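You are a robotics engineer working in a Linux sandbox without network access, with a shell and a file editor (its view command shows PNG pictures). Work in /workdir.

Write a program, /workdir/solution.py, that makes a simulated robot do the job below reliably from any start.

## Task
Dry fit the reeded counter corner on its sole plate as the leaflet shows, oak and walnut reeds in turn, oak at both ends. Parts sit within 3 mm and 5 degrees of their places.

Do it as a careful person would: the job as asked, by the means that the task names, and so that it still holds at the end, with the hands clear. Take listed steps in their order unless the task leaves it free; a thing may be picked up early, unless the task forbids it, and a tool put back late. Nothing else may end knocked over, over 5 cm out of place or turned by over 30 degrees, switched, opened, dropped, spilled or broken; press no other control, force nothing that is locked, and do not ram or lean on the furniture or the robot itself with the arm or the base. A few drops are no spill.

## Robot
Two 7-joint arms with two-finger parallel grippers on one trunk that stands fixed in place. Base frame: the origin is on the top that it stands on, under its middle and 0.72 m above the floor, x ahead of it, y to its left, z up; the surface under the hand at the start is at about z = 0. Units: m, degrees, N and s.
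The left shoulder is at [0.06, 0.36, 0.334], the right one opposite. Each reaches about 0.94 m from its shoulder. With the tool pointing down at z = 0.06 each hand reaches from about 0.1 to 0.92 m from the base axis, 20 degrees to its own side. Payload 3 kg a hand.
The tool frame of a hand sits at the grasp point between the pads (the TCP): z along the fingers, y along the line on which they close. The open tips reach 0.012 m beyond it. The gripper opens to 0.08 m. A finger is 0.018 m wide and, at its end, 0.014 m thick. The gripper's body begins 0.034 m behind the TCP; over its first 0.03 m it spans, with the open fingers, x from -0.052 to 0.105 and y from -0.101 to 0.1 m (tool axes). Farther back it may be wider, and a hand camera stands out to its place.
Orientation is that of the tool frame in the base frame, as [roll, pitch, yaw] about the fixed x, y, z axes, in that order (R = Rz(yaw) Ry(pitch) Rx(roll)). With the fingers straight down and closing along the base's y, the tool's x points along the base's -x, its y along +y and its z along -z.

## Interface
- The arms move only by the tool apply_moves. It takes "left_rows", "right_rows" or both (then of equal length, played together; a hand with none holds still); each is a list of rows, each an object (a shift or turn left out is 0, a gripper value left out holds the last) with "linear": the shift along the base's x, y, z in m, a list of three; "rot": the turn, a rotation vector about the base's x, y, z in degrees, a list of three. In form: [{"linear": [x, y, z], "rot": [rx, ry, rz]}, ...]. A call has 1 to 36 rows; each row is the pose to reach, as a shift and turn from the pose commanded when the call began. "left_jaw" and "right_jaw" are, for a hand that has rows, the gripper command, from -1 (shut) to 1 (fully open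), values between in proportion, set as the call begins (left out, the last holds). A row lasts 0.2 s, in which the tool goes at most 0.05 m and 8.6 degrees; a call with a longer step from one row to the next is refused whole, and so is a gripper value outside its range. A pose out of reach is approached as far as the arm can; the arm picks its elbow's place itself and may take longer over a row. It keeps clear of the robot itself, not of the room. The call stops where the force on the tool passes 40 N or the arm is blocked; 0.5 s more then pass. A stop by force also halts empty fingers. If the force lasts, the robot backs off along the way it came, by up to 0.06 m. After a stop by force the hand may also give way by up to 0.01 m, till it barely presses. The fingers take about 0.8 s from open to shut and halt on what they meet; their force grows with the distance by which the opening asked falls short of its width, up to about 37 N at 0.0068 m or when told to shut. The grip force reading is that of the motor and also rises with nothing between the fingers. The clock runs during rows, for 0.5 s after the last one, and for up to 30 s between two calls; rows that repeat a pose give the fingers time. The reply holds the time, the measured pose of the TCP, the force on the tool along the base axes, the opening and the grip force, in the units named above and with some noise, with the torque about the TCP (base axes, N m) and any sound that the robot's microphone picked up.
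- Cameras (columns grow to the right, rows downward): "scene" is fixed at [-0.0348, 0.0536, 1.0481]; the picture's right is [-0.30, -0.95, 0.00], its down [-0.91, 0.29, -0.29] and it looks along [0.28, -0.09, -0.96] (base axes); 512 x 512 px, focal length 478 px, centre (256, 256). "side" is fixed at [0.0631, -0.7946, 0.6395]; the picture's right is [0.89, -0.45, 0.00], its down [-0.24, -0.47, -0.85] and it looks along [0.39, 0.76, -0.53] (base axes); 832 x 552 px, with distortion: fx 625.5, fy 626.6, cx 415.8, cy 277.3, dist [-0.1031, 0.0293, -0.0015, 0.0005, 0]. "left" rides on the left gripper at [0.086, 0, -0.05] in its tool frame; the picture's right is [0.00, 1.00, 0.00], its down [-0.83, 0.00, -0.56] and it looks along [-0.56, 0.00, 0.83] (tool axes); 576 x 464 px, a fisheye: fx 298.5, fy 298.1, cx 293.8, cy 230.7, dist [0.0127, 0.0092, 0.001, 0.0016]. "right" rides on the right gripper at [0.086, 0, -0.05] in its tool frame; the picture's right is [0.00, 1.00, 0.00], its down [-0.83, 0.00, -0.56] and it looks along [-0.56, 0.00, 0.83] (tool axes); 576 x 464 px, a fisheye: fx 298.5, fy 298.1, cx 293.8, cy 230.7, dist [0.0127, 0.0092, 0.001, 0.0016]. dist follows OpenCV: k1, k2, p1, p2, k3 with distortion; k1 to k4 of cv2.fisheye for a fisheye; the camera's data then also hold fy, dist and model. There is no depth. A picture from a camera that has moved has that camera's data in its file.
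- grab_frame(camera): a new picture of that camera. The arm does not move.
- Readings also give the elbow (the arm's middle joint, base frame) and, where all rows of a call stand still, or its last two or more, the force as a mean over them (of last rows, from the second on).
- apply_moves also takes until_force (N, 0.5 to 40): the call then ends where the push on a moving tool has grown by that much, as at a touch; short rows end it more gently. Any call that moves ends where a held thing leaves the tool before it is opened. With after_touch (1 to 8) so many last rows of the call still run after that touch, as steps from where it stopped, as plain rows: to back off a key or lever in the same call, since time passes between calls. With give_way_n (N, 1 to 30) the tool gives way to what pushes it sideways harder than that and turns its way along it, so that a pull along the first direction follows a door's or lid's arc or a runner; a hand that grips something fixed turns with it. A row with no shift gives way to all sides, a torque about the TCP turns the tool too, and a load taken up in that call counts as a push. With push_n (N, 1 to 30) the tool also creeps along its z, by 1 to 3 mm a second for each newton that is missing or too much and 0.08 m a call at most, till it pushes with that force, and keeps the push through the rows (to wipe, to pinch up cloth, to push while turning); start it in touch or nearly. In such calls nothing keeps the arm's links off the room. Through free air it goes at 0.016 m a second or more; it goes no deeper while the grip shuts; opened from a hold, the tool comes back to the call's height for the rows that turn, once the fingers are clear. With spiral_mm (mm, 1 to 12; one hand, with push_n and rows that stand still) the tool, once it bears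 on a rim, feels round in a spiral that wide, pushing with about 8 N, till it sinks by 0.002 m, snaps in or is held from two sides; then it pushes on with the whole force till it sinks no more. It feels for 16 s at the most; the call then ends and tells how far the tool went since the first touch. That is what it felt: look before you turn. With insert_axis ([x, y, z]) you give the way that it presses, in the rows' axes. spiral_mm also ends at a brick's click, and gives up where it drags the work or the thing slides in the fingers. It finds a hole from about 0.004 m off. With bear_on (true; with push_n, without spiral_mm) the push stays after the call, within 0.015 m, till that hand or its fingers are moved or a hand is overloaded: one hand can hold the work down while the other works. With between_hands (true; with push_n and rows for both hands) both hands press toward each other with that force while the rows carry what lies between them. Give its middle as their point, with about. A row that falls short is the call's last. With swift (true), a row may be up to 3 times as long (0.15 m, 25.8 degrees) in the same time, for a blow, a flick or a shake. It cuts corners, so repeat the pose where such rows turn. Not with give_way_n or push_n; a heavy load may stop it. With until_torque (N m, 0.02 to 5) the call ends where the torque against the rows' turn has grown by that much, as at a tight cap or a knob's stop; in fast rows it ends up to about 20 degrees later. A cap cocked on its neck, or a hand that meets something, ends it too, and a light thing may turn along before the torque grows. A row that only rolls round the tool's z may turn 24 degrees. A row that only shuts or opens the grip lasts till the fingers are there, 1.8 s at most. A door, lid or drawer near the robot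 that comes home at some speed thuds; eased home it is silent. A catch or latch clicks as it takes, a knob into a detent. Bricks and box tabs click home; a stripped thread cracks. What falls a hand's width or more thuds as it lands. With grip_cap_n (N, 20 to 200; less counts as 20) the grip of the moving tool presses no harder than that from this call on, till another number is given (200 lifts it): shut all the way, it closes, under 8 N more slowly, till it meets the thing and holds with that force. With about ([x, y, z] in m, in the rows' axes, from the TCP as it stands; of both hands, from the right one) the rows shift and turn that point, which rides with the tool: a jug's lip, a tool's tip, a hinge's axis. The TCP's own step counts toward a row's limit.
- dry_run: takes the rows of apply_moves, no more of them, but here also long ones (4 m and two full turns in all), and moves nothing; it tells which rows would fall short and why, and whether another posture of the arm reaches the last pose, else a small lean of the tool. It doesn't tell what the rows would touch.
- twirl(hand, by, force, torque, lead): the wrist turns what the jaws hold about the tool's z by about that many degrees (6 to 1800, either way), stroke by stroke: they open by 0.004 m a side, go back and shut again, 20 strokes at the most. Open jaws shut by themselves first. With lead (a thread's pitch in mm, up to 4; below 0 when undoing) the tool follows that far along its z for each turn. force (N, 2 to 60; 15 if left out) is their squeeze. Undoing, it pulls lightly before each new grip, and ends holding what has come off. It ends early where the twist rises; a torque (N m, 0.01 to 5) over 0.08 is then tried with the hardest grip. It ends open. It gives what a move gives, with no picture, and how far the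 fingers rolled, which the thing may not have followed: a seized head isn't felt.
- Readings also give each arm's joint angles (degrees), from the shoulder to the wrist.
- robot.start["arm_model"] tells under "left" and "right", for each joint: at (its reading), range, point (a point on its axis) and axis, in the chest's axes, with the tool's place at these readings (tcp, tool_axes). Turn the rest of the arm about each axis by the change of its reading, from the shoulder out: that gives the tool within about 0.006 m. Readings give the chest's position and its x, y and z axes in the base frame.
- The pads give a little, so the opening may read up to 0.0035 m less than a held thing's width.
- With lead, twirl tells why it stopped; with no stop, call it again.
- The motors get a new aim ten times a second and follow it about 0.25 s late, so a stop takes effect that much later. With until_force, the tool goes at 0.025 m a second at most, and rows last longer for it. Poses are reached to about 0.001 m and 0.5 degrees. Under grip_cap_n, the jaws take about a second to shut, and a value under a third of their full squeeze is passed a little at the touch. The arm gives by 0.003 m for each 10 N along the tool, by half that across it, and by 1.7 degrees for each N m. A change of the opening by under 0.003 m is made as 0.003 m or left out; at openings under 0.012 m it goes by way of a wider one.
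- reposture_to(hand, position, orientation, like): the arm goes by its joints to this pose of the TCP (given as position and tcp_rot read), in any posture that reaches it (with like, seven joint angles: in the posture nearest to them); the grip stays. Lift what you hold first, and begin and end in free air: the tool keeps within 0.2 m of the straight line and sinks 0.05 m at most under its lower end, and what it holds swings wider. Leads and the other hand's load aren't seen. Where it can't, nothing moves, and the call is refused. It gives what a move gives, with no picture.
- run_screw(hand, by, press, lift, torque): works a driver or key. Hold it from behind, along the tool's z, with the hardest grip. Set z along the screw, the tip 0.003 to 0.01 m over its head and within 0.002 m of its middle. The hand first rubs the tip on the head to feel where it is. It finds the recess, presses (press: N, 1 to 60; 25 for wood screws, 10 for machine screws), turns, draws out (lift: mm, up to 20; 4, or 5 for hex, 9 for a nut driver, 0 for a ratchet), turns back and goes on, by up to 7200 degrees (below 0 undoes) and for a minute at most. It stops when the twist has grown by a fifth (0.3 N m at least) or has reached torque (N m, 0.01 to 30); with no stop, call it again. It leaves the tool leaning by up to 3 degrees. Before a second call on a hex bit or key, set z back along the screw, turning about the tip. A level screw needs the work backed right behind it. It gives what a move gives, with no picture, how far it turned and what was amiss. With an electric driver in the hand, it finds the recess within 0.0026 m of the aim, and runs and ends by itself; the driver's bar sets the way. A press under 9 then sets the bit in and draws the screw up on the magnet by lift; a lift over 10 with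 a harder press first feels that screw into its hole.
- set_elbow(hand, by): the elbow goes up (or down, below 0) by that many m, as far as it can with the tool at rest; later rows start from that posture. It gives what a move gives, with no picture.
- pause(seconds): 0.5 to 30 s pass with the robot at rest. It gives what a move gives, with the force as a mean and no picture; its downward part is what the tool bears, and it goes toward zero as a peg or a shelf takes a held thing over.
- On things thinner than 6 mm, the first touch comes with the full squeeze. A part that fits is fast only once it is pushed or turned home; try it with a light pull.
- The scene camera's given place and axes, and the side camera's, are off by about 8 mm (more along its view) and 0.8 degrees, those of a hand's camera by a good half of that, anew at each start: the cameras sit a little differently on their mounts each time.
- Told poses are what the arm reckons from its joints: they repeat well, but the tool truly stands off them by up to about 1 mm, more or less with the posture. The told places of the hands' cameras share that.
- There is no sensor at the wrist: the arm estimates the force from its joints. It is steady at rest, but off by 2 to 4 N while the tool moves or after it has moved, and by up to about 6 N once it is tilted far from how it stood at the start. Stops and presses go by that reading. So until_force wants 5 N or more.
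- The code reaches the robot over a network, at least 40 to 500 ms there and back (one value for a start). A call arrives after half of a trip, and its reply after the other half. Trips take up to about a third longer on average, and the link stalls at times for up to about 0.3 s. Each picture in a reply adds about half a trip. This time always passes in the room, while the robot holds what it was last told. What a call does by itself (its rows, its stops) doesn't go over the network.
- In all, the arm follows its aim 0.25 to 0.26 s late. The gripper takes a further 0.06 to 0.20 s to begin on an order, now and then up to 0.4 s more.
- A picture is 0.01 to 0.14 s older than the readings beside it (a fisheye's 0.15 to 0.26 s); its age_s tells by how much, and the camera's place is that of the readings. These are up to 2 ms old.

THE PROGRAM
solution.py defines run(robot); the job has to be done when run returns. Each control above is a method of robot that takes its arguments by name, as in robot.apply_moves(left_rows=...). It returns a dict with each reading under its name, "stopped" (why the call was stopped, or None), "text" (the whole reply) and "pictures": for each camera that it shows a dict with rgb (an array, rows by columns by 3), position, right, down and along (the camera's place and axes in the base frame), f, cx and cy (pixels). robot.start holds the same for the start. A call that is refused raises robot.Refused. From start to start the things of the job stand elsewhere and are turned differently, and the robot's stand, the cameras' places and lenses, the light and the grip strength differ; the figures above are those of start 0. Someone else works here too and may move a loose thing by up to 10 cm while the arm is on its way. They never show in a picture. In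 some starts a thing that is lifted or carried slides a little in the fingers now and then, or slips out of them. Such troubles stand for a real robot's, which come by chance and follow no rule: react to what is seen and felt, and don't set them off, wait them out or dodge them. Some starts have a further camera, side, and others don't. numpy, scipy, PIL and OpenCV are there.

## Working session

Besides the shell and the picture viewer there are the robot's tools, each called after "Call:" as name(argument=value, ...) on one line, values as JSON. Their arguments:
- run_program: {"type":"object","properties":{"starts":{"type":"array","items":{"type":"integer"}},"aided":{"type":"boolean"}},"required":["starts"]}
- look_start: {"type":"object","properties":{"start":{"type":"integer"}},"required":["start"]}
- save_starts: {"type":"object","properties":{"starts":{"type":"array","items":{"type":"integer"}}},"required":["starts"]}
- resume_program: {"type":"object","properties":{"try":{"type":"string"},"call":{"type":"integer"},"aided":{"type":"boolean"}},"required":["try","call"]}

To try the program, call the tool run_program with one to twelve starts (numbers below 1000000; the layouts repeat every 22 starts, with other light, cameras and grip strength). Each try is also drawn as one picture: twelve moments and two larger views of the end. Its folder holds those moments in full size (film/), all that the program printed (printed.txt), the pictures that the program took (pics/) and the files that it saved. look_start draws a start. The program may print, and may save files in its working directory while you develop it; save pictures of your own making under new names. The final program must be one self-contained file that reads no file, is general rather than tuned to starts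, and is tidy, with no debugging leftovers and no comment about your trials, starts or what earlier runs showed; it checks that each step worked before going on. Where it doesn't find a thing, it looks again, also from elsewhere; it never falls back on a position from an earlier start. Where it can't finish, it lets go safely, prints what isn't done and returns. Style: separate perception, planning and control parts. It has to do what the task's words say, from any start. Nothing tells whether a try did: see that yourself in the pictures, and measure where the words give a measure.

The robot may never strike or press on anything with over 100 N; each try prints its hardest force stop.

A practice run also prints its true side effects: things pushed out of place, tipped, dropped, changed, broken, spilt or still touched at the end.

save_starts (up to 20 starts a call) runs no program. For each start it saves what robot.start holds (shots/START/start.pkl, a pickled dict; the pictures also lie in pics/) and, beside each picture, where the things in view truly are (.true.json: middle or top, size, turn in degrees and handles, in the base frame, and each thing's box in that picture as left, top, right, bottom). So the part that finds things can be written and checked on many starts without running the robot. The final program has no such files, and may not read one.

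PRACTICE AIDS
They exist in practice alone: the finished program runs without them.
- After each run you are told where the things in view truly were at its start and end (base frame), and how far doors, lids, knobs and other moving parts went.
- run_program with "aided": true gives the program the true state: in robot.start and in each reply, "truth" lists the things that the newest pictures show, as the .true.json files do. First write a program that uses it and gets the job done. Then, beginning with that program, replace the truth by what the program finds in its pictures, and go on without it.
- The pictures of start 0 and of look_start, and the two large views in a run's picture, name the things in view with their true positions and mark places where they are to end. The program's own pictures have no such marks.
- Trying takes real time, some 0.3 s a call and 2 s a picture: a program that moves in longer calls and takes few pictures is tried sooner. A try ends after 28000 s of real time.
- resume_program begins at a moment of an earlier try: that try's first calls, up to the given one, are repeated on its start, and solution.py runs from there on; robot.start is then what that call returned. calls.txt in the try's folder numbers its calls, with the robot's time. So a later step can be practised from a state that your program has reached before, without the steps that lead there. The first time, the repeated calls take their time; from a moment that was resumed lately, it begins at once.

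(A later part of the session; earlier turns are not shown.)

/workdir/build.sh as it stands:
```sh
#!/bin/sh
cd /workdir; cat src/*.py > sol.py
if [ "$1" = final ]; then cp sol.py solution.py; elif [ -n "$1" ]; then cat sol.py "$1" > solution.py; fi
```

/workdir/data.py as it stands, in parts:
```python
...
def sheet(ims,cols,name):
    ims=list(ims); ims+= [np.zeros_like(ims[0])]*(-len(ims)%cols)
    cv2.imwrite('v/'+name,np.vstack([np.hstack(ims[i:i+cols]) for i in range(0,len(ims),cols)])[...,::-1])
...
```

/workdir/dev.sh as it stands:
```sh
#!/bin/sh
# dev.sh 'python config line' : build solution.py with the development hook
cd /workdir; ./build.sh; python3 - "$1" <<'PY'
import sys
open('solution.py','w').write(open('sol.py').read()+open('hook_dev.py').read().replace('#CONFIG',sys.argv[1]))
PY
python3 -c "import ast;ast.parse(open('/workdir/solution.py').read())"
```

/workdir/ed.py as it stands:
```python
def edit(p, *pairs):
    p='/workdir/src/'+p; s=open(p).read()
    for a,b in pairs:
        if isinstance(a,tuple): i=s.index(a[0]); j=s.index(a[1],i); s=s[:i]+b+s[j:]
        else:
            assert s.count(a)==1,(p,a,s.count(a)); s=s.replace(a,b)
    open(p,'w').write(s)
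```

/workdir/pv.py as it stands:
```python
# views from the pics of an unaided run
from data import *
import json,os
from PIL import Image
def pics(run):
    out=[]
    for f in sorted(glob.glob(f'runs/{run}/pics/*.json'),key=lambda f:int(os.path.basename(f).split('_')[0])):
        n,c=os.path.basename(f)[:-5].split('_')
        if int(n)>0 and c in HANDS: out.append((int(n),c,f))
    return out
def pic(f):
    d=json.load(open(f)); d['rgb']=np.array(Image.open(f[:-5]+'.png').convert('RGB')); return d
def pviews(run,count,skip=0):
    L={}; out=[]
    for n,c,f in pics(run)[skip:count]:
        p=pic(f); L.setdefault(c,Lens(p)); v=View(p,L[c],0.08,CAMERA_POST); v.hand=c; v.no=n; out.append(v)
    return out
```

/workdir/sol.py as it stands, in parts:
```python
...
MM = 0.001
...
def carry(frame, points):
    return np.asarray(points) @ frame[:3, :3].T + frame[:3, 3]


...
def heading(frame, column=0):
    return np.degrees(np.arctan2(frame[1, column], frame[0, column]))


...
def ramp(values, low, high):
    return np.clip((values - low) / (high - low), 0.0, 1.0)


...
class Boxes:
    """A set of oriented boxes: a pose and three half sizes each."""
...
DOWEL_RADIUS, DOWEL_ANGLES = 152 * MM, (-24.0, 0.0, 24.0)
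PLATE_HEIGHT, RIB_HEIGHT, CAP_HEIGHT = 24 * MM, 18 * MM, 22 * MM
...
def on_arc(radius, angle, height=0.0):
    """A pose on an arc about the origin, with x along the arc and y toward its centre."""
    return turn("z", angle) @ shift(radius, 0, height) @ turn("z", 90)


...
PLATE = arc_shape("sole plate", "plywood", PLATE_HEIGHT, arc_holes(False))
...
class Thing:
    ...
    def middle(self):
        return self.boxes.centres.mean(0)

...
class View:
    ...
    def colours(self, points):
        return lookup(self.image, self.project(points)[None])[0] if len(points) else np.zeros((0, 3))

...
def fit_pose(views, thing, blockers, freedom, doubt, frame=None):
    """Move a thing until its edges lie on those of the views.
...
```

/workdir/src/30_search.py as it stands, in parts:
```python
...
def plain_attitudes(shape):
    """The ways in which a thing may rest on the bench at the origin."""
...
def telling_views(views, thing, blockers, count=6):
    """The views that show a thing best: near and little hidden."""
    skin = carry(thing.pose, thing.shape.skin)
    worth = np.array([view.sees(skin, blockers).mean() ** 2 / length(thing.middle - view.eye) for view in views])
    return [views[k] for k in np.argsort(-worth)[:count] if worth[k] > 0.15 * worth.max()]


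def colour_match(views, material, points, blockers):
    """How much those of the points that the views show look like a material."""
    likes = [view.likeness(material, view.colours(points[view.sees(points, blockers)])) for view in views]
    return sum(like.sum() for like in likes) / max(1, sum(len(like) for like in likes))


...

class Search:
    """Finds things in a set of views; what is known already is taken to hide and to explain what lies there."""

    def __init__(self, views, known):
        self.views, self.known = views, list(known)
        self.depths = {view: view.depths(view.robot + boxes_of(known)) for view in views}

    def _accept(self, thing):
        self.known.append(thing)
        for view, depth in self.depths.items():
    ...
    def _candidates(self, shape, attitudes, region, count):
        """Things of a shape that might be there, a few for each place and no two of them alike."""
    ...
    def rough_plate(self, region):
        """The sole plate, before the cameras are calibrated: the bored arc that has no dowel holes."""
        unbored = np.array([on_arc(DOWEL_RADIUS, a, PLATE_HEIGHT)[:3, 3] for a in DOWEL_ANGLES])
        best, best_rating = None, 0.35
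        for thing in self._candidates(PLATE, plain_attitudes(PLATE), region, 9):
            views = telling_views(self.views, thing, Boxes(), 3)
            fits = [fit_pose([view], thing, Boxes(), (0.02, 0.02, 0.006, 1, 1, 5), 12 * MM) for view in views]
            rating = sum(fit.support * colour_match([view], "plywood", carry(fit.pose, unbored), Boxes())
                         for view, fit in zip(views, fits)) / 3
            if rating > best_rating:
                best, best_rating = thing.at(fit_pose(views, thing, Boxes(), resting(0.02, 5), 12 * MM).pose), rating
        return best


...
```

View /workdir/v/a.png

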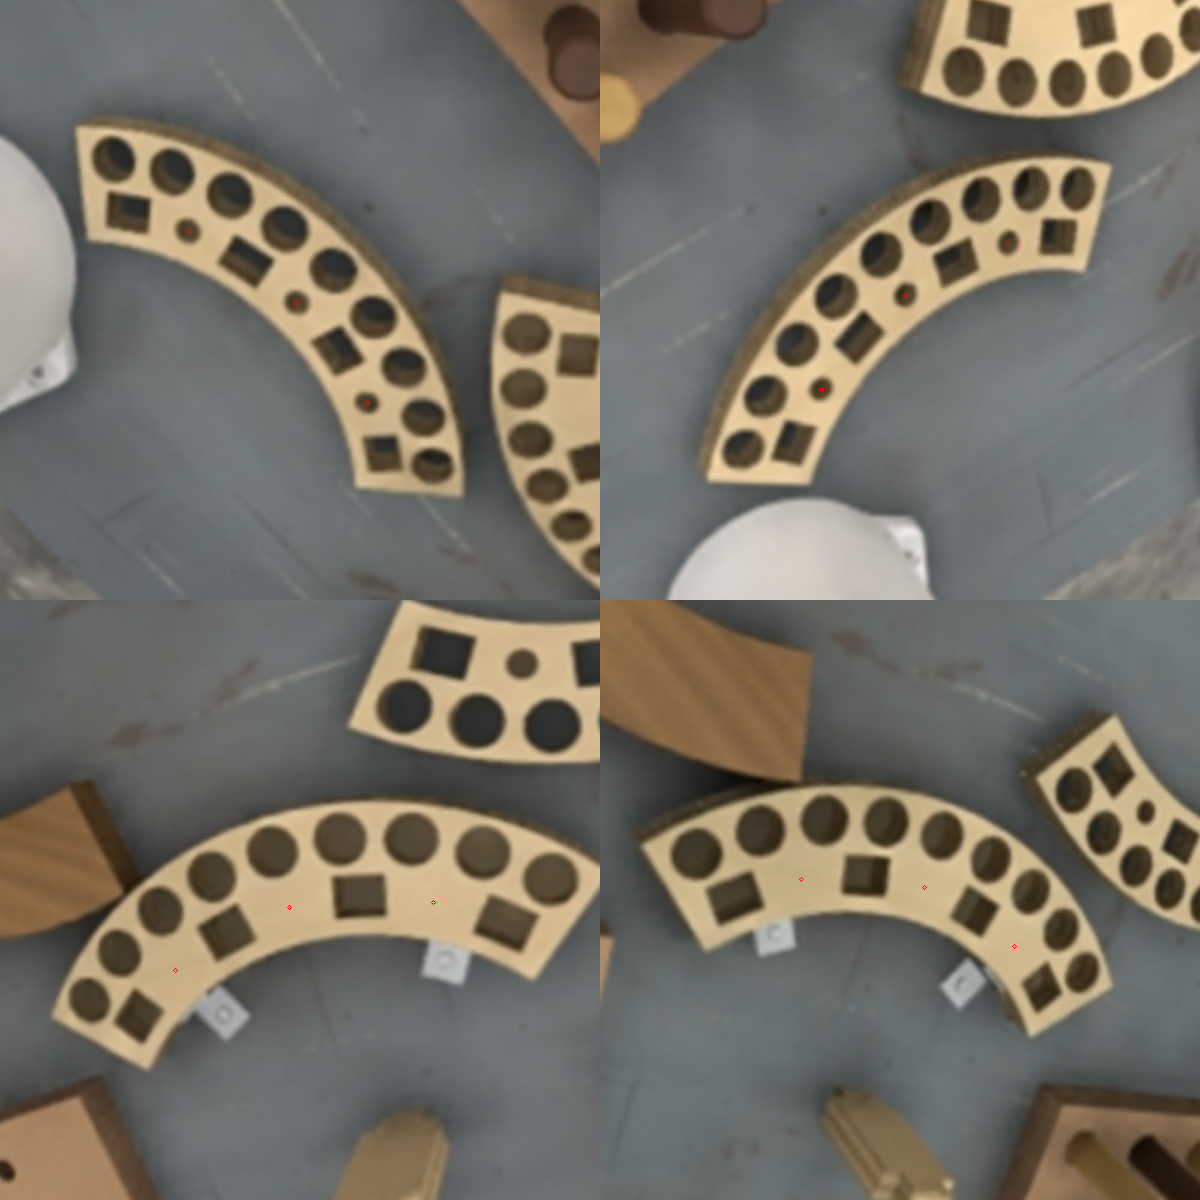

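```bash
cd /workdir && python3 - <<'E'
from ed import edit
edit('30_search.py',
('''class Search:
''','''def unbored(view, frame):
    """From 0 to 1, how free of dowel holes an arc at a pose is: they are much darker than its face."""
    spots = np.array([on_arc(DOWEL_RADIUS, a, PLATE_HEIGHT)[:3, 3] for a in DOWEL_ANGLES])
    holes, face = (view.colours(carry(frame, points))[:, 1] for points in (spots, PLATE.skin))
    return ramp(holes / (np.median(face) + 1), 0.65, 0.85).mean()


class Search:
'''),
("""        unbored = np.array([on_arc(DOWEL_RADIUS, a, PLATE_HEIGHT)[:3, 3] for a in DOWEL_ANGLES])
        best, best_rating""","""        best, best_rating"""),
("""            rating = sum(fit.support * colour_match([view], "plywood", carry(fit.pose, unbored), Boxes())
                         for view, fit in zip(views, fits)) / 3
""","""            rating = sum(fit.support * unbored(view, fit.pose) for view, fit in zip(views, fits)) / 3
"""))
E
./build.sh; cat > t44.py <<'E'
from pv import *
for run in sys.argv[1:]:
    views=pviews(run,12); S=Search(views,[]); out={}
    for thing in S._candidates(PLATE, plain_attitudes(PLATE), (0.05, 0.7, -0.6, 0.6), 9):
        vs = telling_views(views, thing, Boxes(), 3)
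        fits = [fit_pose([view], thing, Boxes(), (0.02, 0.02, 0.006, 1, 1, 5), 12 * MM) for view in vs]
        r=sum(f.support*unbored(v,f.pose) for v,f in zip(vs,fits))/3
        k=abs(abs(heading(thing.pose))-180)<9 and (min(abs(thing.middle[0]-.28),abs(thing.middle[0]-.23))<.014) and abs((thing.middle[1]+.025)%.05-.025)<.014
        if r>out.get(k,(0,))[0]: out[k]=(round(float(r),2),thing.middle[:2].round(2).tolist(),round(heading(thing.pose)))
    print(run,out.get(True),out.get(False),flush=True)
E
cat par.sh; T=560 ./par.sh t44.py $(ls runs | grep -E '^(030|025|024)') | sort
```

```text
#!/bin/bash
# par.sh script args... : split the args over two processes
export OMP_NUM_THREADS=1 OPENBLAS_NUM_THREADS=1; s=$1; shift; a=("$@"); n=$(( (${#a[@]}+1)/2 ))
timeout ${T:-550} python3 $s "${a[@]:0:n}" > o1.txt 2>&1 & timeout ${T:-550} python3 $s "${a[@]:n}" > o2.txt 2>&1; wait; cat o1.txt o2.txt
024_start24 (1.0, [0.28, 0.04], -180) (0.63, [0.29, 0.1], 164)
024_start25 (1.0, [0.29, 0.05], -180) (0.6, [0.3, 0.11], 156)
024_start26 (1.0, [0.29, 0.15], -180) (0.42, [0.25, 0.33], 172)
024_start28 (1.0, [0.29, -0.16], -180) (0.44, [0.3, -0.22], -156)
024_start31 (0.99, [0.28, 0.05], 176) (0.63, [0.29, -0.01], -160)
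024_start32 (1.0, [0.24, -0.15], -180) (0.65, [0.17, 0.14], 20)
024_start33 (0.99, [0.29, 0.04], -180) (0.19, [0.29, 0.11], -4)
024_start34 (1.0, [0.24, -0.01], -180) (0.38, [0.25, 0.06], 156)
024_start36 (1.0, [0.29, -0.15], -180) (0.57, [0.29, -0.21], -160)
024_start40 (1.0, [0.29, -0.0], -180) (0.53, [0.3, 0.07], 156)
024_start41 (1.0, [0.29, -0.16], -180) (0.43, [0.3, -0.21], -160)
024_start43 (1.0, [0.29, 0.05], -180) (0.99, [0.29, 0.04], -180)
025_start44 (0.99, [0.29, 0.05], -180) (0.11, [0.29, -0.07], -164)
025_start45 (1.0, [0.24, 0.2], -180) (0.62, [0.24, 0.26], 160)
025_start46 (0.99, [0.29, 0.05], -180) (0.38, [0.3, -0.01], -156)
025_start48 (1.0, [0.29, 0.15], -180) (0.15, [0.25, 0.3], -172)
025_start53 (1.0, [0.28, 0.05], -180) (0.51, [0.29, -0.0], -156)
025_start54 (1.0, [0.23, -0.15], -180) (0.62, [0.25, -0.21], -160)
025_start55 (0.99, [0.28, 0.05], -180) (0.18, [0.29, 0.1], 0)
025_start56 (0.99, [0.23, 0.0], 176) (0.51, [0.24, -0.06], -156)
025_start58 (1.0, [0.29, -0.15], -180) (0.43, [0.3, -0.21], -156)
025_start62 (1.0, [0.29, -0.0], -180) (0.07, [0.3, -0.11], -56)
025_start63 (1.0, [0.29, -0.16], -180) (0.64, [0.3, -0.1], 160)
025_start65 (0.99, [0.29, 0.04], -176) (0.09, [0.29, 0.17], 8)
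030_start66 (0.99, [0.28, 0.05], -180) (0.15, [0.28, -0.06], -168)
030_start67 (1.0, [0.24, 0.2], -180) (0.54, [0.25, 0.14], -160)
030_start68 (0.99, [0.28, 0.05], 176) (0.49, [0.3, 0.12], 156)
030_start69 (0.99, [0.28, 0.05], -180) (0.51, [0.3, 0.11], 160)
030_start70 (1.0, [0.29, 0.16], -180) (0.42, [0.25, 0.33], 172)
030_start71 (0.98, [0.28, -0.04], 176) (0.53, [0.29, -0.11], -160)
030_start72 (1.0, [0.28, -0.14], -180) (0.58, [0.25, 0.17], 120)
030_start73 (1.0, [0.24, 0.2], -180) (0.64, [0.25, 0.15], -160)
030_start74 (0.99, [0.28, 0.06], -180) (0.16, [0.36, -0.0], -72)
030_start75 (0.99, [0.29, 0.05], -180) (0.51, [0.3, 0.11], 156)
030_start76 (1.0, [0.24, -0.15], -180) (0.63, [0.17, 0.14], 20)
030_start77 (0.99, [0.29, 0.04], -180) (0.17, [0.29, 0.11], 0)
```

```bash
cd /workdir && sed -i 's/best, best_rating = None, 0.35/best, best_rating = None, 0.7/' src/30_search.py && cat > cs.py <<'E'
import sys
for run in sys.argv[1:]:
    s=''
    for l in open(f'runs/{run}/calls.txt'):
        w=l.split(); c={'apply_moves':'m','reposture_to':'R','pause':'','grab_frame':'[%s]'%w[0]}.get(w[3],'?'); s+=c
    print(run,s)
E
python3 cs.py 030_start69 030_start71; grep -c "cap is not where" runs/02[45]*/printed.txt | grep -v ':0'
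```

```text
030_start69 mmRR[6]R[9]R[12]RR[16]RRRR[22]R[25]RR[29]R[32]R[35]RR[39]RRR[44]R[47]R[50]R[53]RRR[58]RRR[63]R[66]R[69]R[72]m[75]mmmm[81]Rm[85]mmm[90]RRR[95]m[98]mmmmRm[106]mmmmmm[114]R[117]m[120]mmmmRm[128]mmmmmm[136]R[139]m[142]mmmmRm[150]mmmmmm[158]R[161]m[164]mmmmRm[172]mmmmmm[180]Rm[184]m[187]mmmm[193]mRmm[199]mmmmmm[207]R[210]m[213]mmmmRm[221]mmmmmmmmRm[233]m[236]mmmmRm[244]mmmmmmmmRm[256]m[259]mmmmRm[267]mmmmmmmmRRR[280]m[283]mmmmRm[291]mmmmmmmmRm[303]m[306]mmmmRm[314]mmmmmmmmRRRRm[329]m[332]mmmmRm[340]mmmmmmmmRm[352]m[355]mmmmRm[363]mmmmmmmmRRRm[377]m[380]mmmmRm[388]mmmmmmmmRm[400]m[403]mmmmRm[411]mmmmmmmmRRRm[425]m[428]mmmmRm[436]mmmmmm[444]R[447]m[450]mmmmRm[458]mmmmmm[466]R[469]m[472]mmmmRm[480]mmmmmm[488]RRRRm[495]m[498]mR[502]R[505]R[508]R[511]R[514]m[517]mmmm[523]Rmm[528]mmmmmm[536]R
030_start71 mmRR[6]R[9]R[12]RR[16]RRRR[22]R[25]RR[29]R[32]R[35]RR[39]RRR[44]R[47]R[50]R[53]R[56]RR[60]R[63]RRR[68]Rm[72]m[75]mmmm[81]mRRm[87]mRm[92]mmm[97]mR[101]R[104]R[107]R[110]R[113]R[116]R[119]R[122]R[125]R[128]RR[132]R[135]R[138]RRR[143]RR[147]R[150]RRRm[156]m[159]mmmmRRm[168]mmmmmm[176]RR[180]m[183]mmmmRm[191]mmmmmm[199]R[202]m[205]mmmmRm[213]mmmmmm[221]RRR[226]m[229]mmmmRm[237]mmmmmm[245]R[248]m[251]mmmmm[258]Rmm[263]mmmmmm[271]R[274]m[277]mmmmRm[285]mmmmmmmmRm[297]m[300]mmmmRm[308]mmmmmmmmRm[320]m[323]mmmmRm[331]mmmmmmmmRR[343]m[346]mmmmRm[354]mmmmmmmmRm[366]m[369]mmmmRm[377]mmmmmmmmRm[389]m[392]mmmmRm[400]mmmmmmmmRm[412]m[415]mmmmRm[423]mmmmmmmmRm[435]m[438]mR[442]m[445]mmmmRm[453]mmmmmmmmRm[465]m[468]mmmmR[475]R[478]R[481]R[484]Rm[488]m[491]mmmmRm[499]mmmmmmmmRRm[512]m[515]mmmmRm[523]mmmmmm[531]RRm[536]m[539]mmmmRm[547]mmmmmm[555]R[558]m[561]mmmmRm[569]mmmmmmmm[579]R[582]m[585]mmmm[591]Rmm[596]mmmmmmm[605]mRmm[611]Rmm[616]Rm[620]mmm[625]mR[629]R[632]R[635]R[638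]Rm[642]m[645]mmmm[651]Rmm[656]mmmmmm[664]RR
runs/024_start40/printed.txt:5
runs/025_start62/printed.txt:1
```

```bash
cd /workdir && cat >> pv.py <<'E'
def show(items,cols=3,name='a.png'):
    ims=[]
    for run,n in items:
        f=min(pics(run),key=lambda p:abs(p[0]-n-1))[2]; im=pic(f)['rgb'].copy(); im=np.clip(im*min(2.5,110/np.median(im)),0,255).astype(np.uint8)
        cv2.putText(im,f'{run[4:]} {n}',(5,20),0,.6,(255,255,0),2); ims.append(im)
    sheet(ims,cols,name)
E
python3 cs.py 030_start66 030_start70 030_start73 030_start74 | sed 's/ .*\(.\{130\}\)$/ \1/'; python3 -c "
from pv import *
r='030_start69'; show([(r,495),(r,498),(r,514),(r,517),('030_start71',87),('030_start71',97)])"
```

```text
030_start66 mmmmmm[454]RRm[459]m[462]mmmmRm[470]mmmmmm[478]RRR[483]m[486]mR[490]R[493]RR[497]R[500]R[503]m[506]mmmmm[513]Rmm[518]mmmmmm[526]RR
030_start70 46]R[449]m[452]mmmmRm[460]mmmmmm[468]RRRR[474]m[477]mR[481]R[484]R[487]R[490]R[493]m[496]mmmm[502]Rmm[507]mmmmmmm[516]mmmmmm[524]R
030_start73 mmmmmmm[570]R[573]m[576]mmmmRm[584]mmmmmm[592]RRRR[598]m[601]mR[605]R[608]R[611]R[614]RRR[619]m[622]mmmm[628]Rmm[633]mmmmmm[641]RR
030_start74 mm[448]RRm[453]m[456]mmmmRm[464]mmmmmm[472]RRR[477]m[480]mRR[485]RR[489]mRR[494]RR[498]Rm[502]m[505]mmmmm[512]Rmm[517]mmmmmm[525]R
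```

View /workdir/v/a.png

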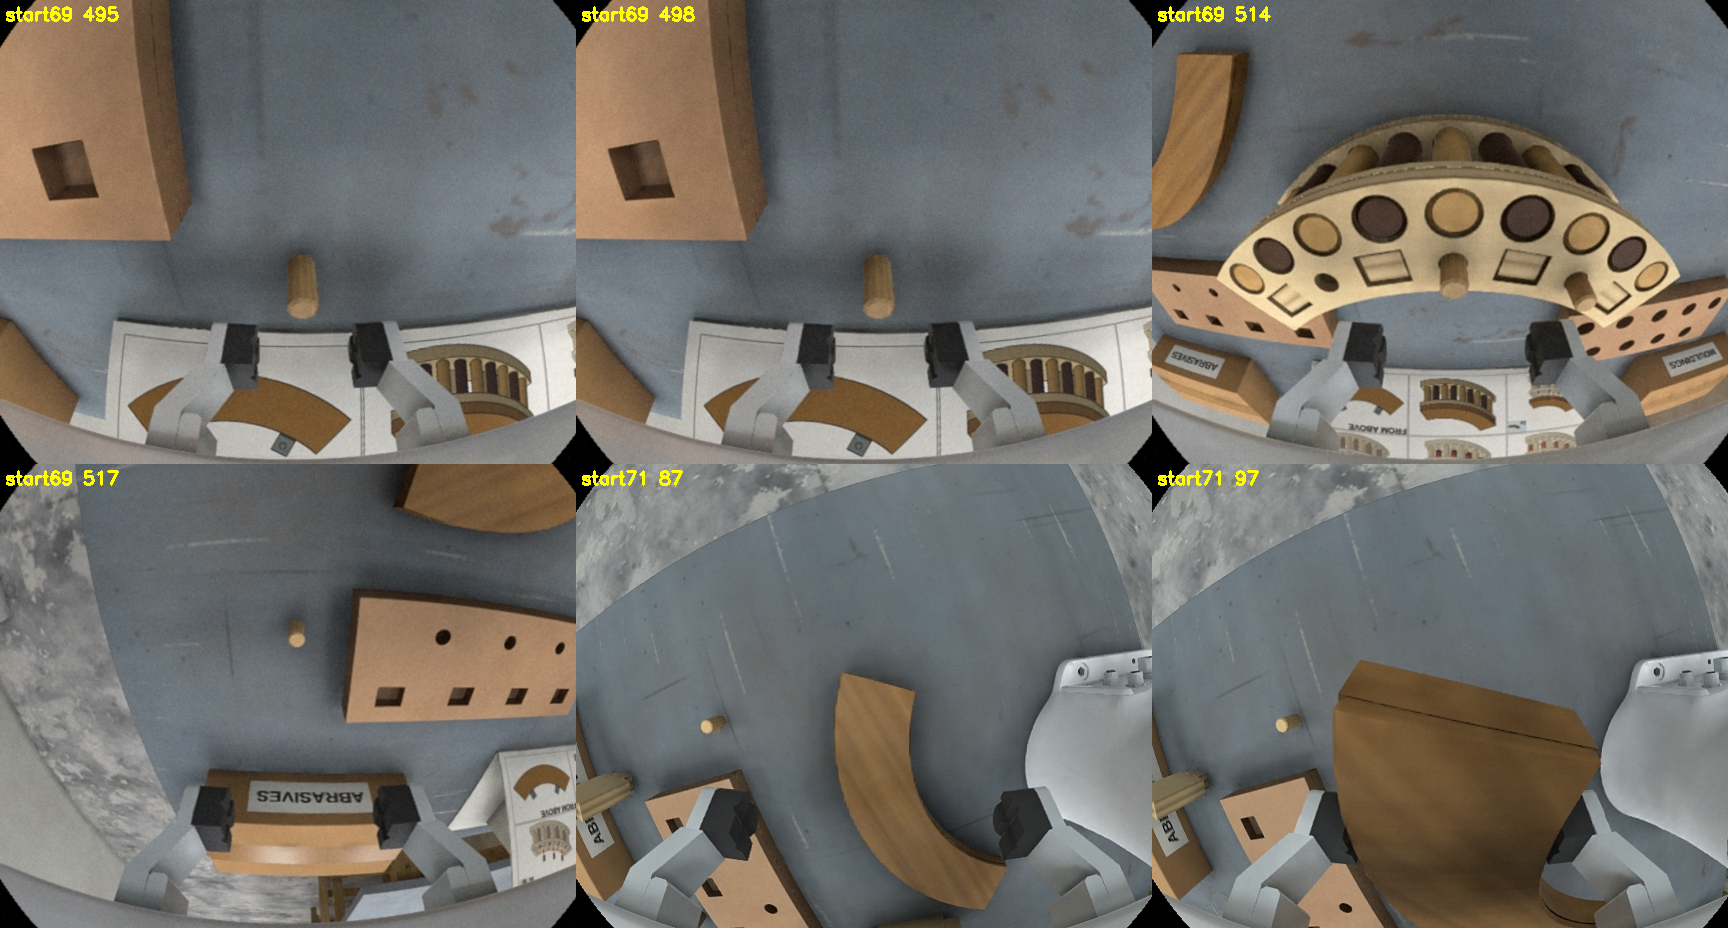

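```bash
cd /workdir && cat >> pv.py <<'E'
def grabs(run): return [int(l.split()[0]) for l in open(f'runs/{run}/calls.txt') if 'grab_frame' in l]
def show(items,cols=3,name='a.png'):
    ims=[]
    for run,n in items:
        f=pics(run)[grabs(run).index(n)][2]; im=pic(f)['rgb'].copy(); im=np.clip(im*min(2.5,110/np.median(im)),0,255).astype(np.uint8)
        cv2.putText(im,f'{run[4:]} {n}',(5,20),0,.6,(255,255,0),2); ims.append(im)
    sheet(ims,cols,name)
E
python3 -c "
from pv import *
r='030_start69'; print(len(pics(r)),len(grabs(r))); show([(r,495),(r,498),(r,517),('030_start70',474),('030_start70',477),('030_start70',496)])"
```

```text
94 94
```

View /workdir/v/a.png

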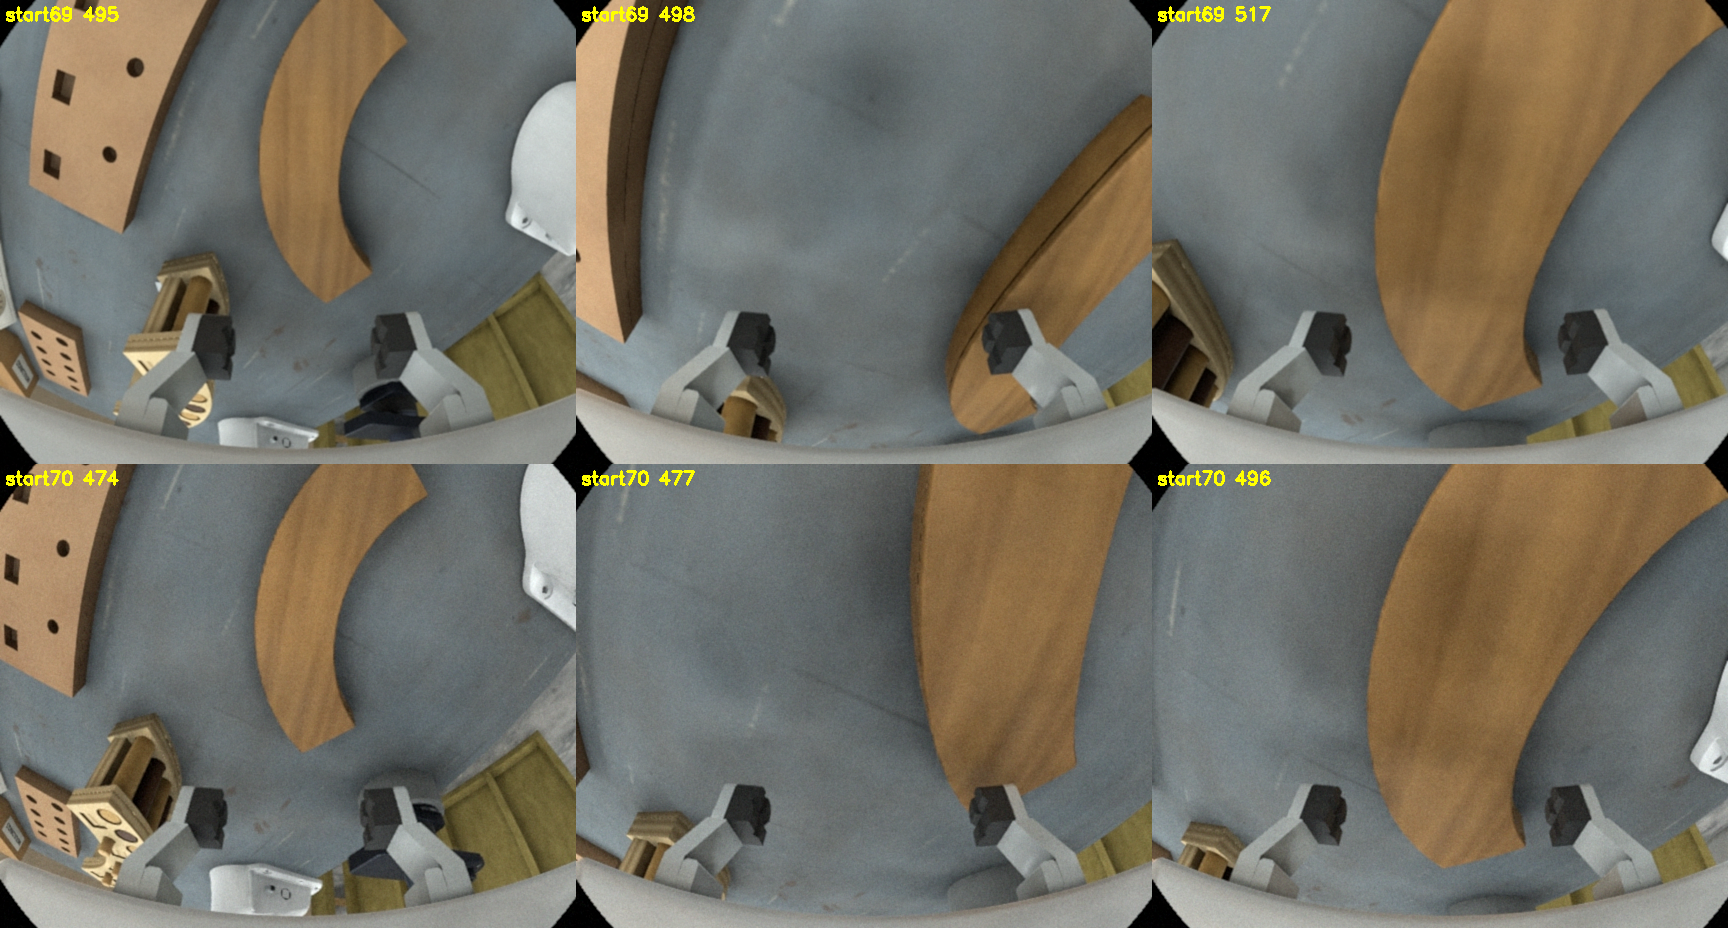

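```bash
cd /workdir && python3 -c "
from pv import *
r='030_start71'; show([(r,n) for n in (72,75,81,87,92,97,582,585,591,596,605,611)],4); im=cv2.imread('v/a.png'); cv2.imwrite('v/a.png',cv2.resize(im,None,fx=.75,fy=.75,interpolation=cv2.INTER_AREA))"
```

```text
(no output)
```

View /workdir/v/a.png

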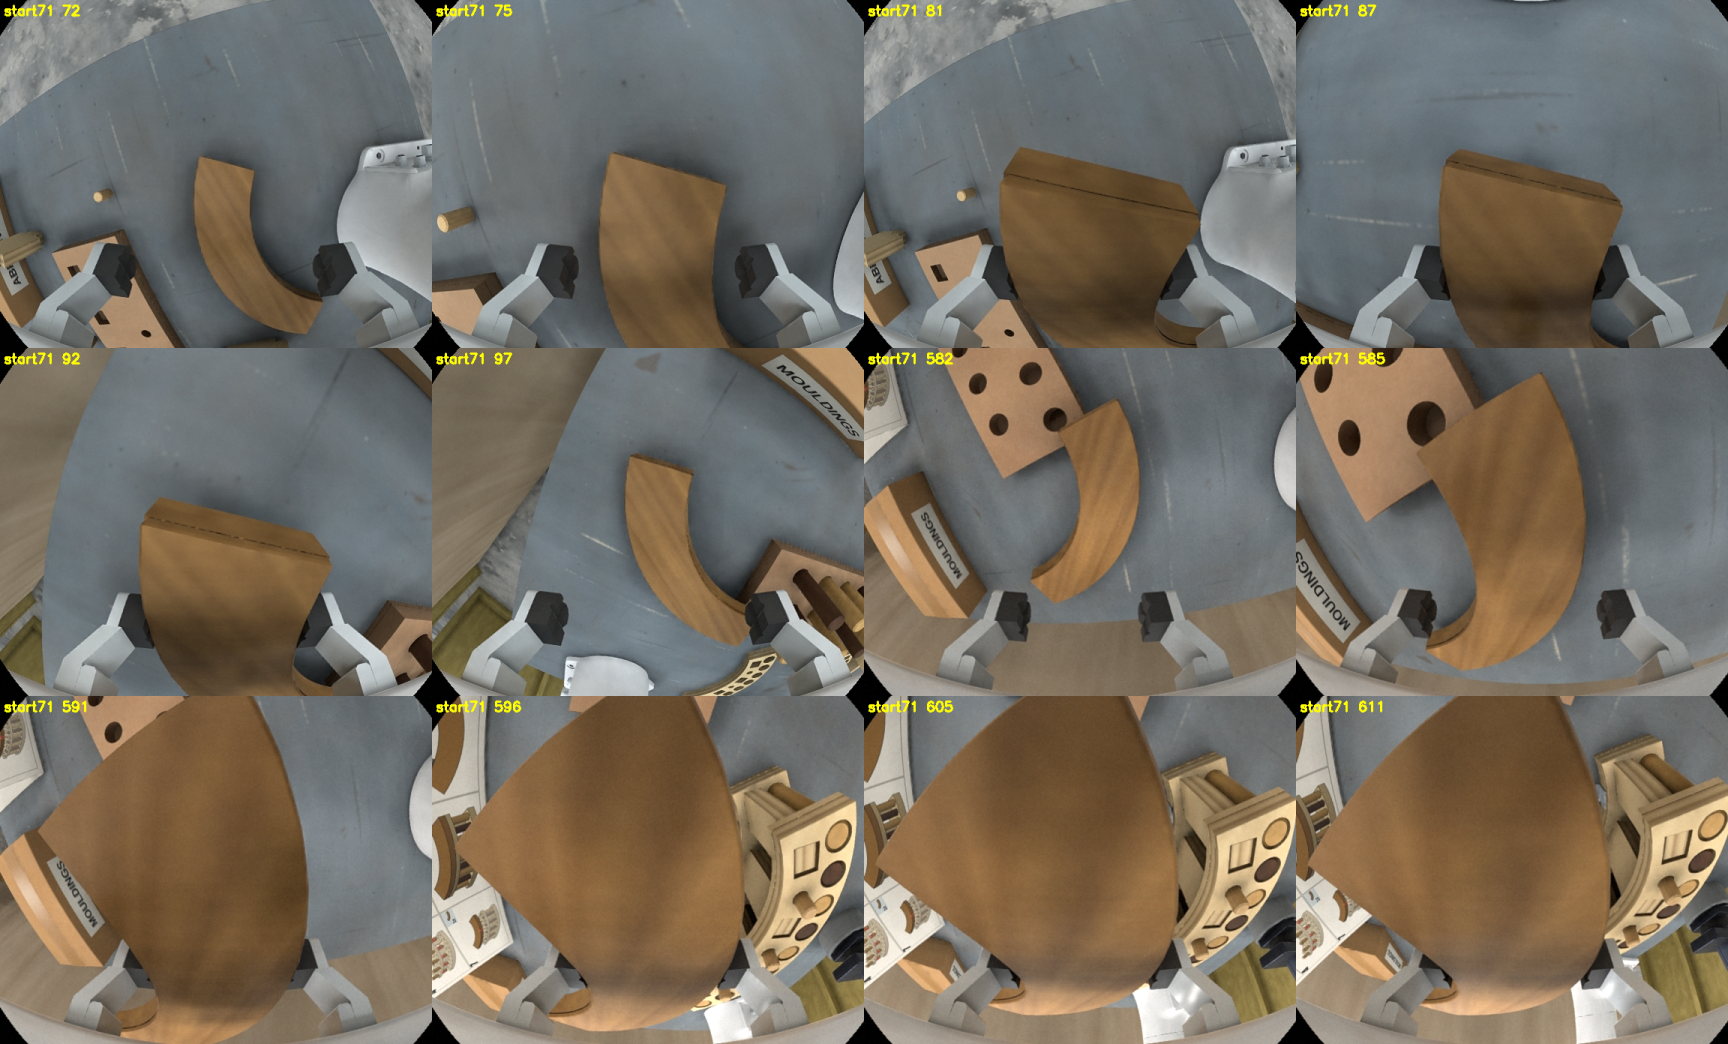

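```bash
cd /workdir; python3 cs.py 030_start72 030_start67 030_start68 | cut -c1-620; ./dev.sh '_STOP = lambda job: _N[0] > 230 or any(t.shape is RIB and t.slot for t in job.room.things)'
```

```text
030_start72 mmRR[6]R[9]R[12]RR[16]RRRR[22]R[25]RR[29]R[32]R[35]RR[39]RRR[44]R[47]R[50]R[53]R[56]RR[60]R[63]RR[67]Rm[71]m[74]mmmmRm[82]mmm[87]RRR[92]m[95]mmmm[101]Rm[105]mmm[110]R[113]m[116]mmmmRm[124]mmmmmm[132]RR[136]m[139]mmmmRm[147]mmmmmm[155]RRR[160]m[163]mmmmRm[171]mmmmmm[179]R[182]m[185]mmmmRm[193]mmmmmmmmmmmmmmmmmmmmmmmmmmmmmmmmm[228]mmmmmmmmmmmmmmmmmmmmmmmmmmmmmmmmm[263]mmmmmmmmmmmmmmmmmmmmmmmmmmmmmmmmmRRm[301]mmmmmm[309]RRR[314]R[317]R[320]R[323]RRR[328]m[331]mmmm[337]Rmm[342]mmmmmm[350]R[353]m[356]mmmmRm[364]mmmmmmmmRR[376]m[379]mmmmRm[387]mmmmmmmmRm[399]m[402]mmmmRm[410]mmmmmmmmRm[422]m[425]mmmmRm[433]
030_start67 mmRR[6]R[9]R[12]RR[16]RRRR[22]R[25]RR[29]R[32]R[35]RR[39]RRR[44]R[47]R[50]R[53]RR[57]RRR[62]R[65]R[68]RR[72]m[75]mmmmRmm[84]mmmmmm[92]mR[96]m[99]mmmmRm[107]mmmmmm[115]R[118]m[121]mmmmRmmmmRmmmmRm[139]mmm[144]R[147]m[150]mmmmRm[158]mmmmmm[166]R[169]m[172]mmmmRm[180]mmm[185]R[188]m[191]mmmmRRm[200]mmm[205]RR[209]m[212]mmmmRmm[221]mmmmmm[229]RRRR[235]m[238]mmmm[244]RRm[249]mmm[254]RR[258]m[261]mmmm[267]Rmm[272]mmmmmm[280]R[283]m[286]mmmmRmm[295]mmmmmmmmmRRR[309]m[312]mmmmRm[320]mmmmmmmmRm[332]m[335]mmmmRm[343]mmmmmmmmRm[355]m[358]mmmmRm[366]mmm[371]RRm[376]m[379]mmmmRm[387]mmmmmmmmmRRR[401]m[404]mmmmRm[4
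030_start68 mmRR[6]R[9]R[12]RR[16]RRRR[22]R[25]RR[29]R[32]R[35]RR[39]RRR[44]R[47]R[50]RR[54]RR[58]RRR[63]R[66]R[69]RR[73]m[76]mR[80]m[83]mmmmRm[91]mmmmmm[99]R[102]m[105]mmmmRmm[114]mmmmmm[122]R[125]m[128]mmmmRmm[137]mmmmmm[145]RRRR[151]m[154]mmmmRm[162]mmm[167]R[170]m[173]mmmmRm[181]mmm[186]R[189]m[192]mmmmRm[200]mmm[205]R[208]m[211]mmmmRm[219]mmm[224]mR[228]R[231]RR[235]RR[239]Rm[243]m[246]mmmmRm[254]mmm[259]R[262]m[265]mmmmRm[273]mmm[278]R[281]m[284]mmmmRm[292]mmm[297]R[300]m[303]mmmmRm[311]mmm[316]R[319]m[322]mmmmRm[330]mmm[335]R[338]m[341]mmmmRm[349]mmm[354]R[357]m[360]mmmmRm[368]mmm[373]R[376]m[379]mmmmRm[38
```

Call:
run_program(starts=[67,68,71,72], aided=true)

```text
start 67: the program ran to its end; ended at 491 s after 241 calls; force stops 0; side effects: none; picture: runs/031_start67/film.png
truly, at the start (base frame, m): curved top rib middle [0.137, 0.607, 0.009], turned 55.0 degrees; curved oak cap middle [0.192, -0.039, 0.011], turned -85.0 degrees; oak reed middle [0.392, 0.559, 0.059], turned -95.0 degrees; walnut reed middle [0.387, 0.505, 0.059], turned -95.0 degrees; oak reed middle [0.382, 0.451, 0.059], turned -95.0 degrees; walnut reed middle [0.445, 0.527, 0.059], turned -95.0 degrees; oak reed middle [0.44, 0.473, 0.059], turned -95.0 degrees; walnut reed middle [0.377, 0.397, 0.059], turned -95.0 degrees; oak reed middle [0.435, 0.419, 0.059], turned -95.0 degrees; walnut reed middle [0.43, 0.365, 0.059], turned -95.0 degrees; oak reed middle [0.372, 0.344, 0.059], turned -95.0 degrees; plywood stud middle [0.295, 0.038, 0.051], turned -134.0 degrees; plywood stud middle [0.488, 0.195, 0.051], turned -89.0 degrees; plywood stud middle [0.4, -0.253, 0.051], turned 105.0 degrees; plywood stud middle [0.538, -0.062, 0.02], turned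 89.0 degrees; beech dowel middle [0.476, -0.221, 0.014], turned -1.0 degrees
truly, at the end (base frame, m): curved top rib middle [0.137, 0.607, 0.009], turned 55.0 degrees; curved oak cap middle [0.192, -0.039, 0.011], turned -85.0 degrees; oak reed middle [0.392, 0.559, 0.059], turned -95.0 degrees; walnut reed middle [0.387, 0.505, 0.059], turned -95.0 degrees; oak reed middle [0.382, 0.451, 0.059], turned -95.0 degrees; walnut reed middle [0.445, 0.527, 0.059], turned -95.0 degrees; oak reed middle [0.44, 0.473, 0.059], turned -95.0 degrees; walnut reed middle [0.377, 0.397, 0.059], turned -95.0 degrees; oak reed middle [0.435, 0.419, 0.059], turned -95.0 degrees; walnut reed middle [0.43, 0.365, 0.059], turned -95.0 degrees; oak reed middle [0.372, 0.344, 0.059], turned -95.0 degrees; plywood stud middle [0.26, 0.289, 0.059], turned 54.0 degrees; plywood stud middle [0.26, 0.111, 0.059], turned -54.0 degrees; plywood stud middle [0.235, 0.232, 0.059], turned -102.0 degrees; plywood stud middle [0.382, 0.2, 0.051], turned 120.0 degrees; beech dowel middle [0.476, -0.221, 0.014], turned -1.0 degrees
Setback: the stud slipped out of the right hand.
Setback: the stud does not seem to sit right.
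Not fitted: stud, top rib, oak reed, oak reed, oak reed, oak reed, oak reed, walnut reed, walnut reed, walnut reed, walnut reed, dowel, dowel, dowel, cap.

start 68: the program ran to its end; ended at 412 s after 234 calls; force stops 0; side effects: none; picture: runs/031_start68/film.png
truly, at the start (base frame, m): curved top rib middle [0.201, 0.23, 0.009], turned 98.0 degrees; curved oak cap middle [0.181, -0.141, 0.011], turned 55.0 degrees; oak reed middle [0.36, 0.432, 0.059], turned -82.0 degrees; walnut reed middle [0.368, 0.379, 0.059], turned -82.0 degrees; oak reed middle [0.376, 0.325, 0.059], turned -82.0 degrees; walnut reed middle [0.42, 0.413, 0.059], turned -82.0 degrees; oak reed middle [0.427, 0.36, 0.059], turned -82.0 degrees; walnut reed middle [0.383, 0.272, 0.059], turned -82.0 degrees; oak reed middle [0.435, 0.307, 0.059], turned -82.0 degrees; walnut reed middle [0.443, 0.253, 0.059], turned -82.0 degrees; oak reed middle [0.391, 0.218, 0.059], turned -82.0 degrees; plywood stud middle [0.406, 0.067, 0.051], turned 91.0 degrees; plywood stud middle [0.523, -0.024, 0.051], turned 173.0 degrees; plywood stud middle [0.523, 0.046, 0.051], turned 18.0 degrees; plywood stud middle [0.3, -0.352, 0.051], turned 107.0 degrees; beech dowel middle [0.508, -0.29, 0.014], turned -171.0 degrees
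truly, at the end (base frame, m): curved top rib middle [0.289, 0.05, 0.103], turned -90.0 degrees; curved oak cap middle [0.193, -0.15, 0.011], turned 90.0 degrees; oak reed middle [0.36, 0.432, 0.059], turned -82.0 degrees; walnut reed middle [0.368, 0.379, 0.059], turned -82.0 degrees; oak reed middle [0.376, 0.325, 0.059], turned -82.0 degrees; walnut reed middle [0.42, 0.413, 0.059], turned -82.0 degrees; oak reed middle [0.427, 0.36, 0.059], turned -82.0 degrees; walnut reed middle [0.383, 0.272, 0.059], turned -82.0 degrees; oak reed middle [0.435, 0.307, 0.059], turned -82.0 degrees; walnut reed middle [0.443, 0.253, 0.059], turned -82.0 degrees; oak reed middle [0.391, 0.218, 0.059], turned -82.0 degrees; plywood stud middle [0.311, 0.139, 0.059], turned -126.0 degrees; plywood stud middle [0.31, -0.04, 0.059], turned -55.0 degrees; plywood stud middle [0.284, 0.081, 0.059], turned 78.0 degrees; plywood stud middle [0.285, 0.018, 0.059], turned -78.0 degrees; beech dowel middle [0.508, -0.29, 0.014], turned -171.0 degrees
Setback: the top rib is not where it was.
Not fitted: oak reed, oak reed, oak reed, oak reed, oak reed, walnut reed, walnut reed, walnut reed, walnut reed, dowel, dowel, dowel, cap.

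start 71: the program ran to its end; ended at 525 s after 244 calls; force stops 0; side effects: none; picture: runs/031_start71/film.png
truly, at the start (base frame, m): curved top rib middle [0.144, 0.133, 0.009], turned -5.0 degrees; curved oak cap middle [0.239, -0.374, 0.011], turned 100.0 degrees; oak reed middle [0.423, 0.286, 0.059], turned -93.0 degrees; walnut reed middle [0.421, 0.232, 0.059], turned -93.0 degrees; oak reed middle [0.418, 0.178, 0.059], turned -93.0 degrees; walnut reed middle [0.478, 0.256, 0.059], turned -93.0 degrees; oak reed middle [0.475, 0.202, 0.059], turned -93.0 degrees; walnut reed middle [0.415, 0.124, 0.059], turned -93.0 degrees; oak reed middle [0.473, 0.148, 0.059], turned -93.0 degrees; walnut reed middle [0.47, 0.094, 0.059], turned -93.0 degrees; oak reed middle [0.413, 0.07, 0.059], turned -93.0 degrees; plywood stud middle [0.521, -0.228, 0.051], turned -75.0 degrees; plywood stud middle [0.285, -0.232, 0.02], turned 81.0 degrees; plywood stud middle [0.528, -0.486, 0.051], turned 156.0 degrees; plywood stud middle [0.334, -0.193, 0.051], turned -145.0 degrees; beech dowel middle [0.516, 0.004, 0.014], turned 81.0 degrees
truly, at the end (base frame, m): curved top rib middle [0.144, 0.133, 0.009], turned -5.0 degrees; curved oak cap middle [0.366, 0.387, 0.024], turned -121.0 degrees; oak reed middle [0.332, 0.255, 0.059], turned -65.0 degrees; walnut reed middle [0.348, 0.204, 0.059], turned -77.0 degrees; oak reed middle [0.362, 0.152, 0.059], turned -75.0 degrees; walnut reed middle [0.394, 0.244, 0.059], turned -70.0 degrees; oak reed middle [0.409, 0.193, 0.059], turned -76.0 degrees; walnut reed middle [0.377, 0.1, 0.059], turned -74.0 degrees; oak reed middle [0.423, 0.14, 0.059], turned -74.0 degrees; walnut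 reed middle [0.438, 0.089, 0.059], turned -74.0 degrees; oak reed middle [0.391, 0.048, 0.059], turned -74.0 degrees; plywood stud middle [0.521, -0.228, 0.051], turned -75.0 degrees; plywood stud middle [0.311, 0.039, 0.059], turned 54.0 degrees; plywood stud middle [0.528, -0.486, 0.051], turned 156.0 degrees; plywood stud middle [0.31, -0.139, 0.059], turned 126.0 degrees; beech dowel middle [0.516, 0.004, 0.014], turned 81.0 degrees
Setback: the cap does not seem to sit right.
Not fitted: stud, stud, top rib, oak reed, oak reed, oak reed, oak reed, oak reed, walnut reed, walnut reed, walnut reed, walnut reed, dowel, dowel, dowel, cap.

start 72: the program ran to its end; ended at 455 s after 227 calls; force stops 0; side effects: none; picture: runs/031_start72/film.png
truly, at the start (base frame, m): curved top rib middle [0.207, 0.125, 0.009], turned -127.0 degrees; curved oak cap middle [0.225, -0.532, 0.011], turned 62.0 degrees; oak reed middle [0.405, 0.27, 0.059], turned -82.0 degrees; walnut reed middle [0.413, 0.217, 0.059], turned -82.0 degrees; oak reed middle [0.421, 0.163, 0.059], turned -82.0 degrees; walnut reed middle [0.464, 0.252, 0.059], turned -82.0 degrees; oak reed middle [0.472, 0.198, 0.059], turned -82.0 degrees; walnut reed middle [0.429, 0.11, 0.059], turned -82.0 degrees; oak reed middle [0.48, 0.145, 0.059], turned -82.0 degrees; walnut reed middle [0.488, 0.092, 0.059], turned -82.0 degrees; oak reed middle [0.437, 0.057, 0.059], turned -82.0 degrees; plywood stud middle [0.534, -0.444, 0.051], turned 29.0 degrees; plywood stud middle [0.516, -0.086, 0.051], turned -66.0 degrees; plywood stud middle [0.5, -0.186, 0.051], turned 24.0 degrees; plywood stud middle [0.514, -0.345, 0.051], turned -99.0 degrees; beech dowel middle [0.44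, -0.608, 0.014], turned 57.0 degrees
truly, at the end (base frame, m): curved top rib middle [0.289, -0.15, 0.103], turned -90.0 degrees; curved oak cap middle [0.254, -0.515, 0.011], turned 120.0 degrees; oak reed middle [0.405, 0.27, 0.059], turned -82.0 degrees; walnut reed middle [0.413, 0.217, 0.059], turned -82.0 degrees; oak reed middle [0.421, 0.163, 0.059], turned -82.0 degrees; walnut reed middle [0.464, 0.252, 0.059], turned -82.0 degrees; oak reed middle [0.472, 0.198, 0.059], turned -82.0 degrees; walnut reed middle [0.429, 0.11, 0.059], turned -82.0 degrees; oak reed middle [0.48, 0.145, 0.059], turned -82.0 degrees; walnut reed middle [0.488, 0.092, 0.059], turned -82.0 degrees; oak reed middle [0.437, 0.057, 0.059], turned -82.0 degrees; plywood stud middle [0.284, -0.182, 0.059], turned 102.0 degrees; plywood stud middle [0.31, -0.061, 0.059], turned 54.0 degrees; plywood stud middle [0.31, -0.24, 0.059], turned -54.0 degrees; plywood stud middle [0.284, -0.119, 0.059], turned -102.0 degrees; beech dowel middle [0.44, -0.608, 0.014], turned 57.0 degrees
Not fitted: oak reed, oak reed, oak reed, oak reed, oak reed, walnut reed, walnut reed, walnut reed, walnut reed, dowel, dowel, dowel, cap.
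```

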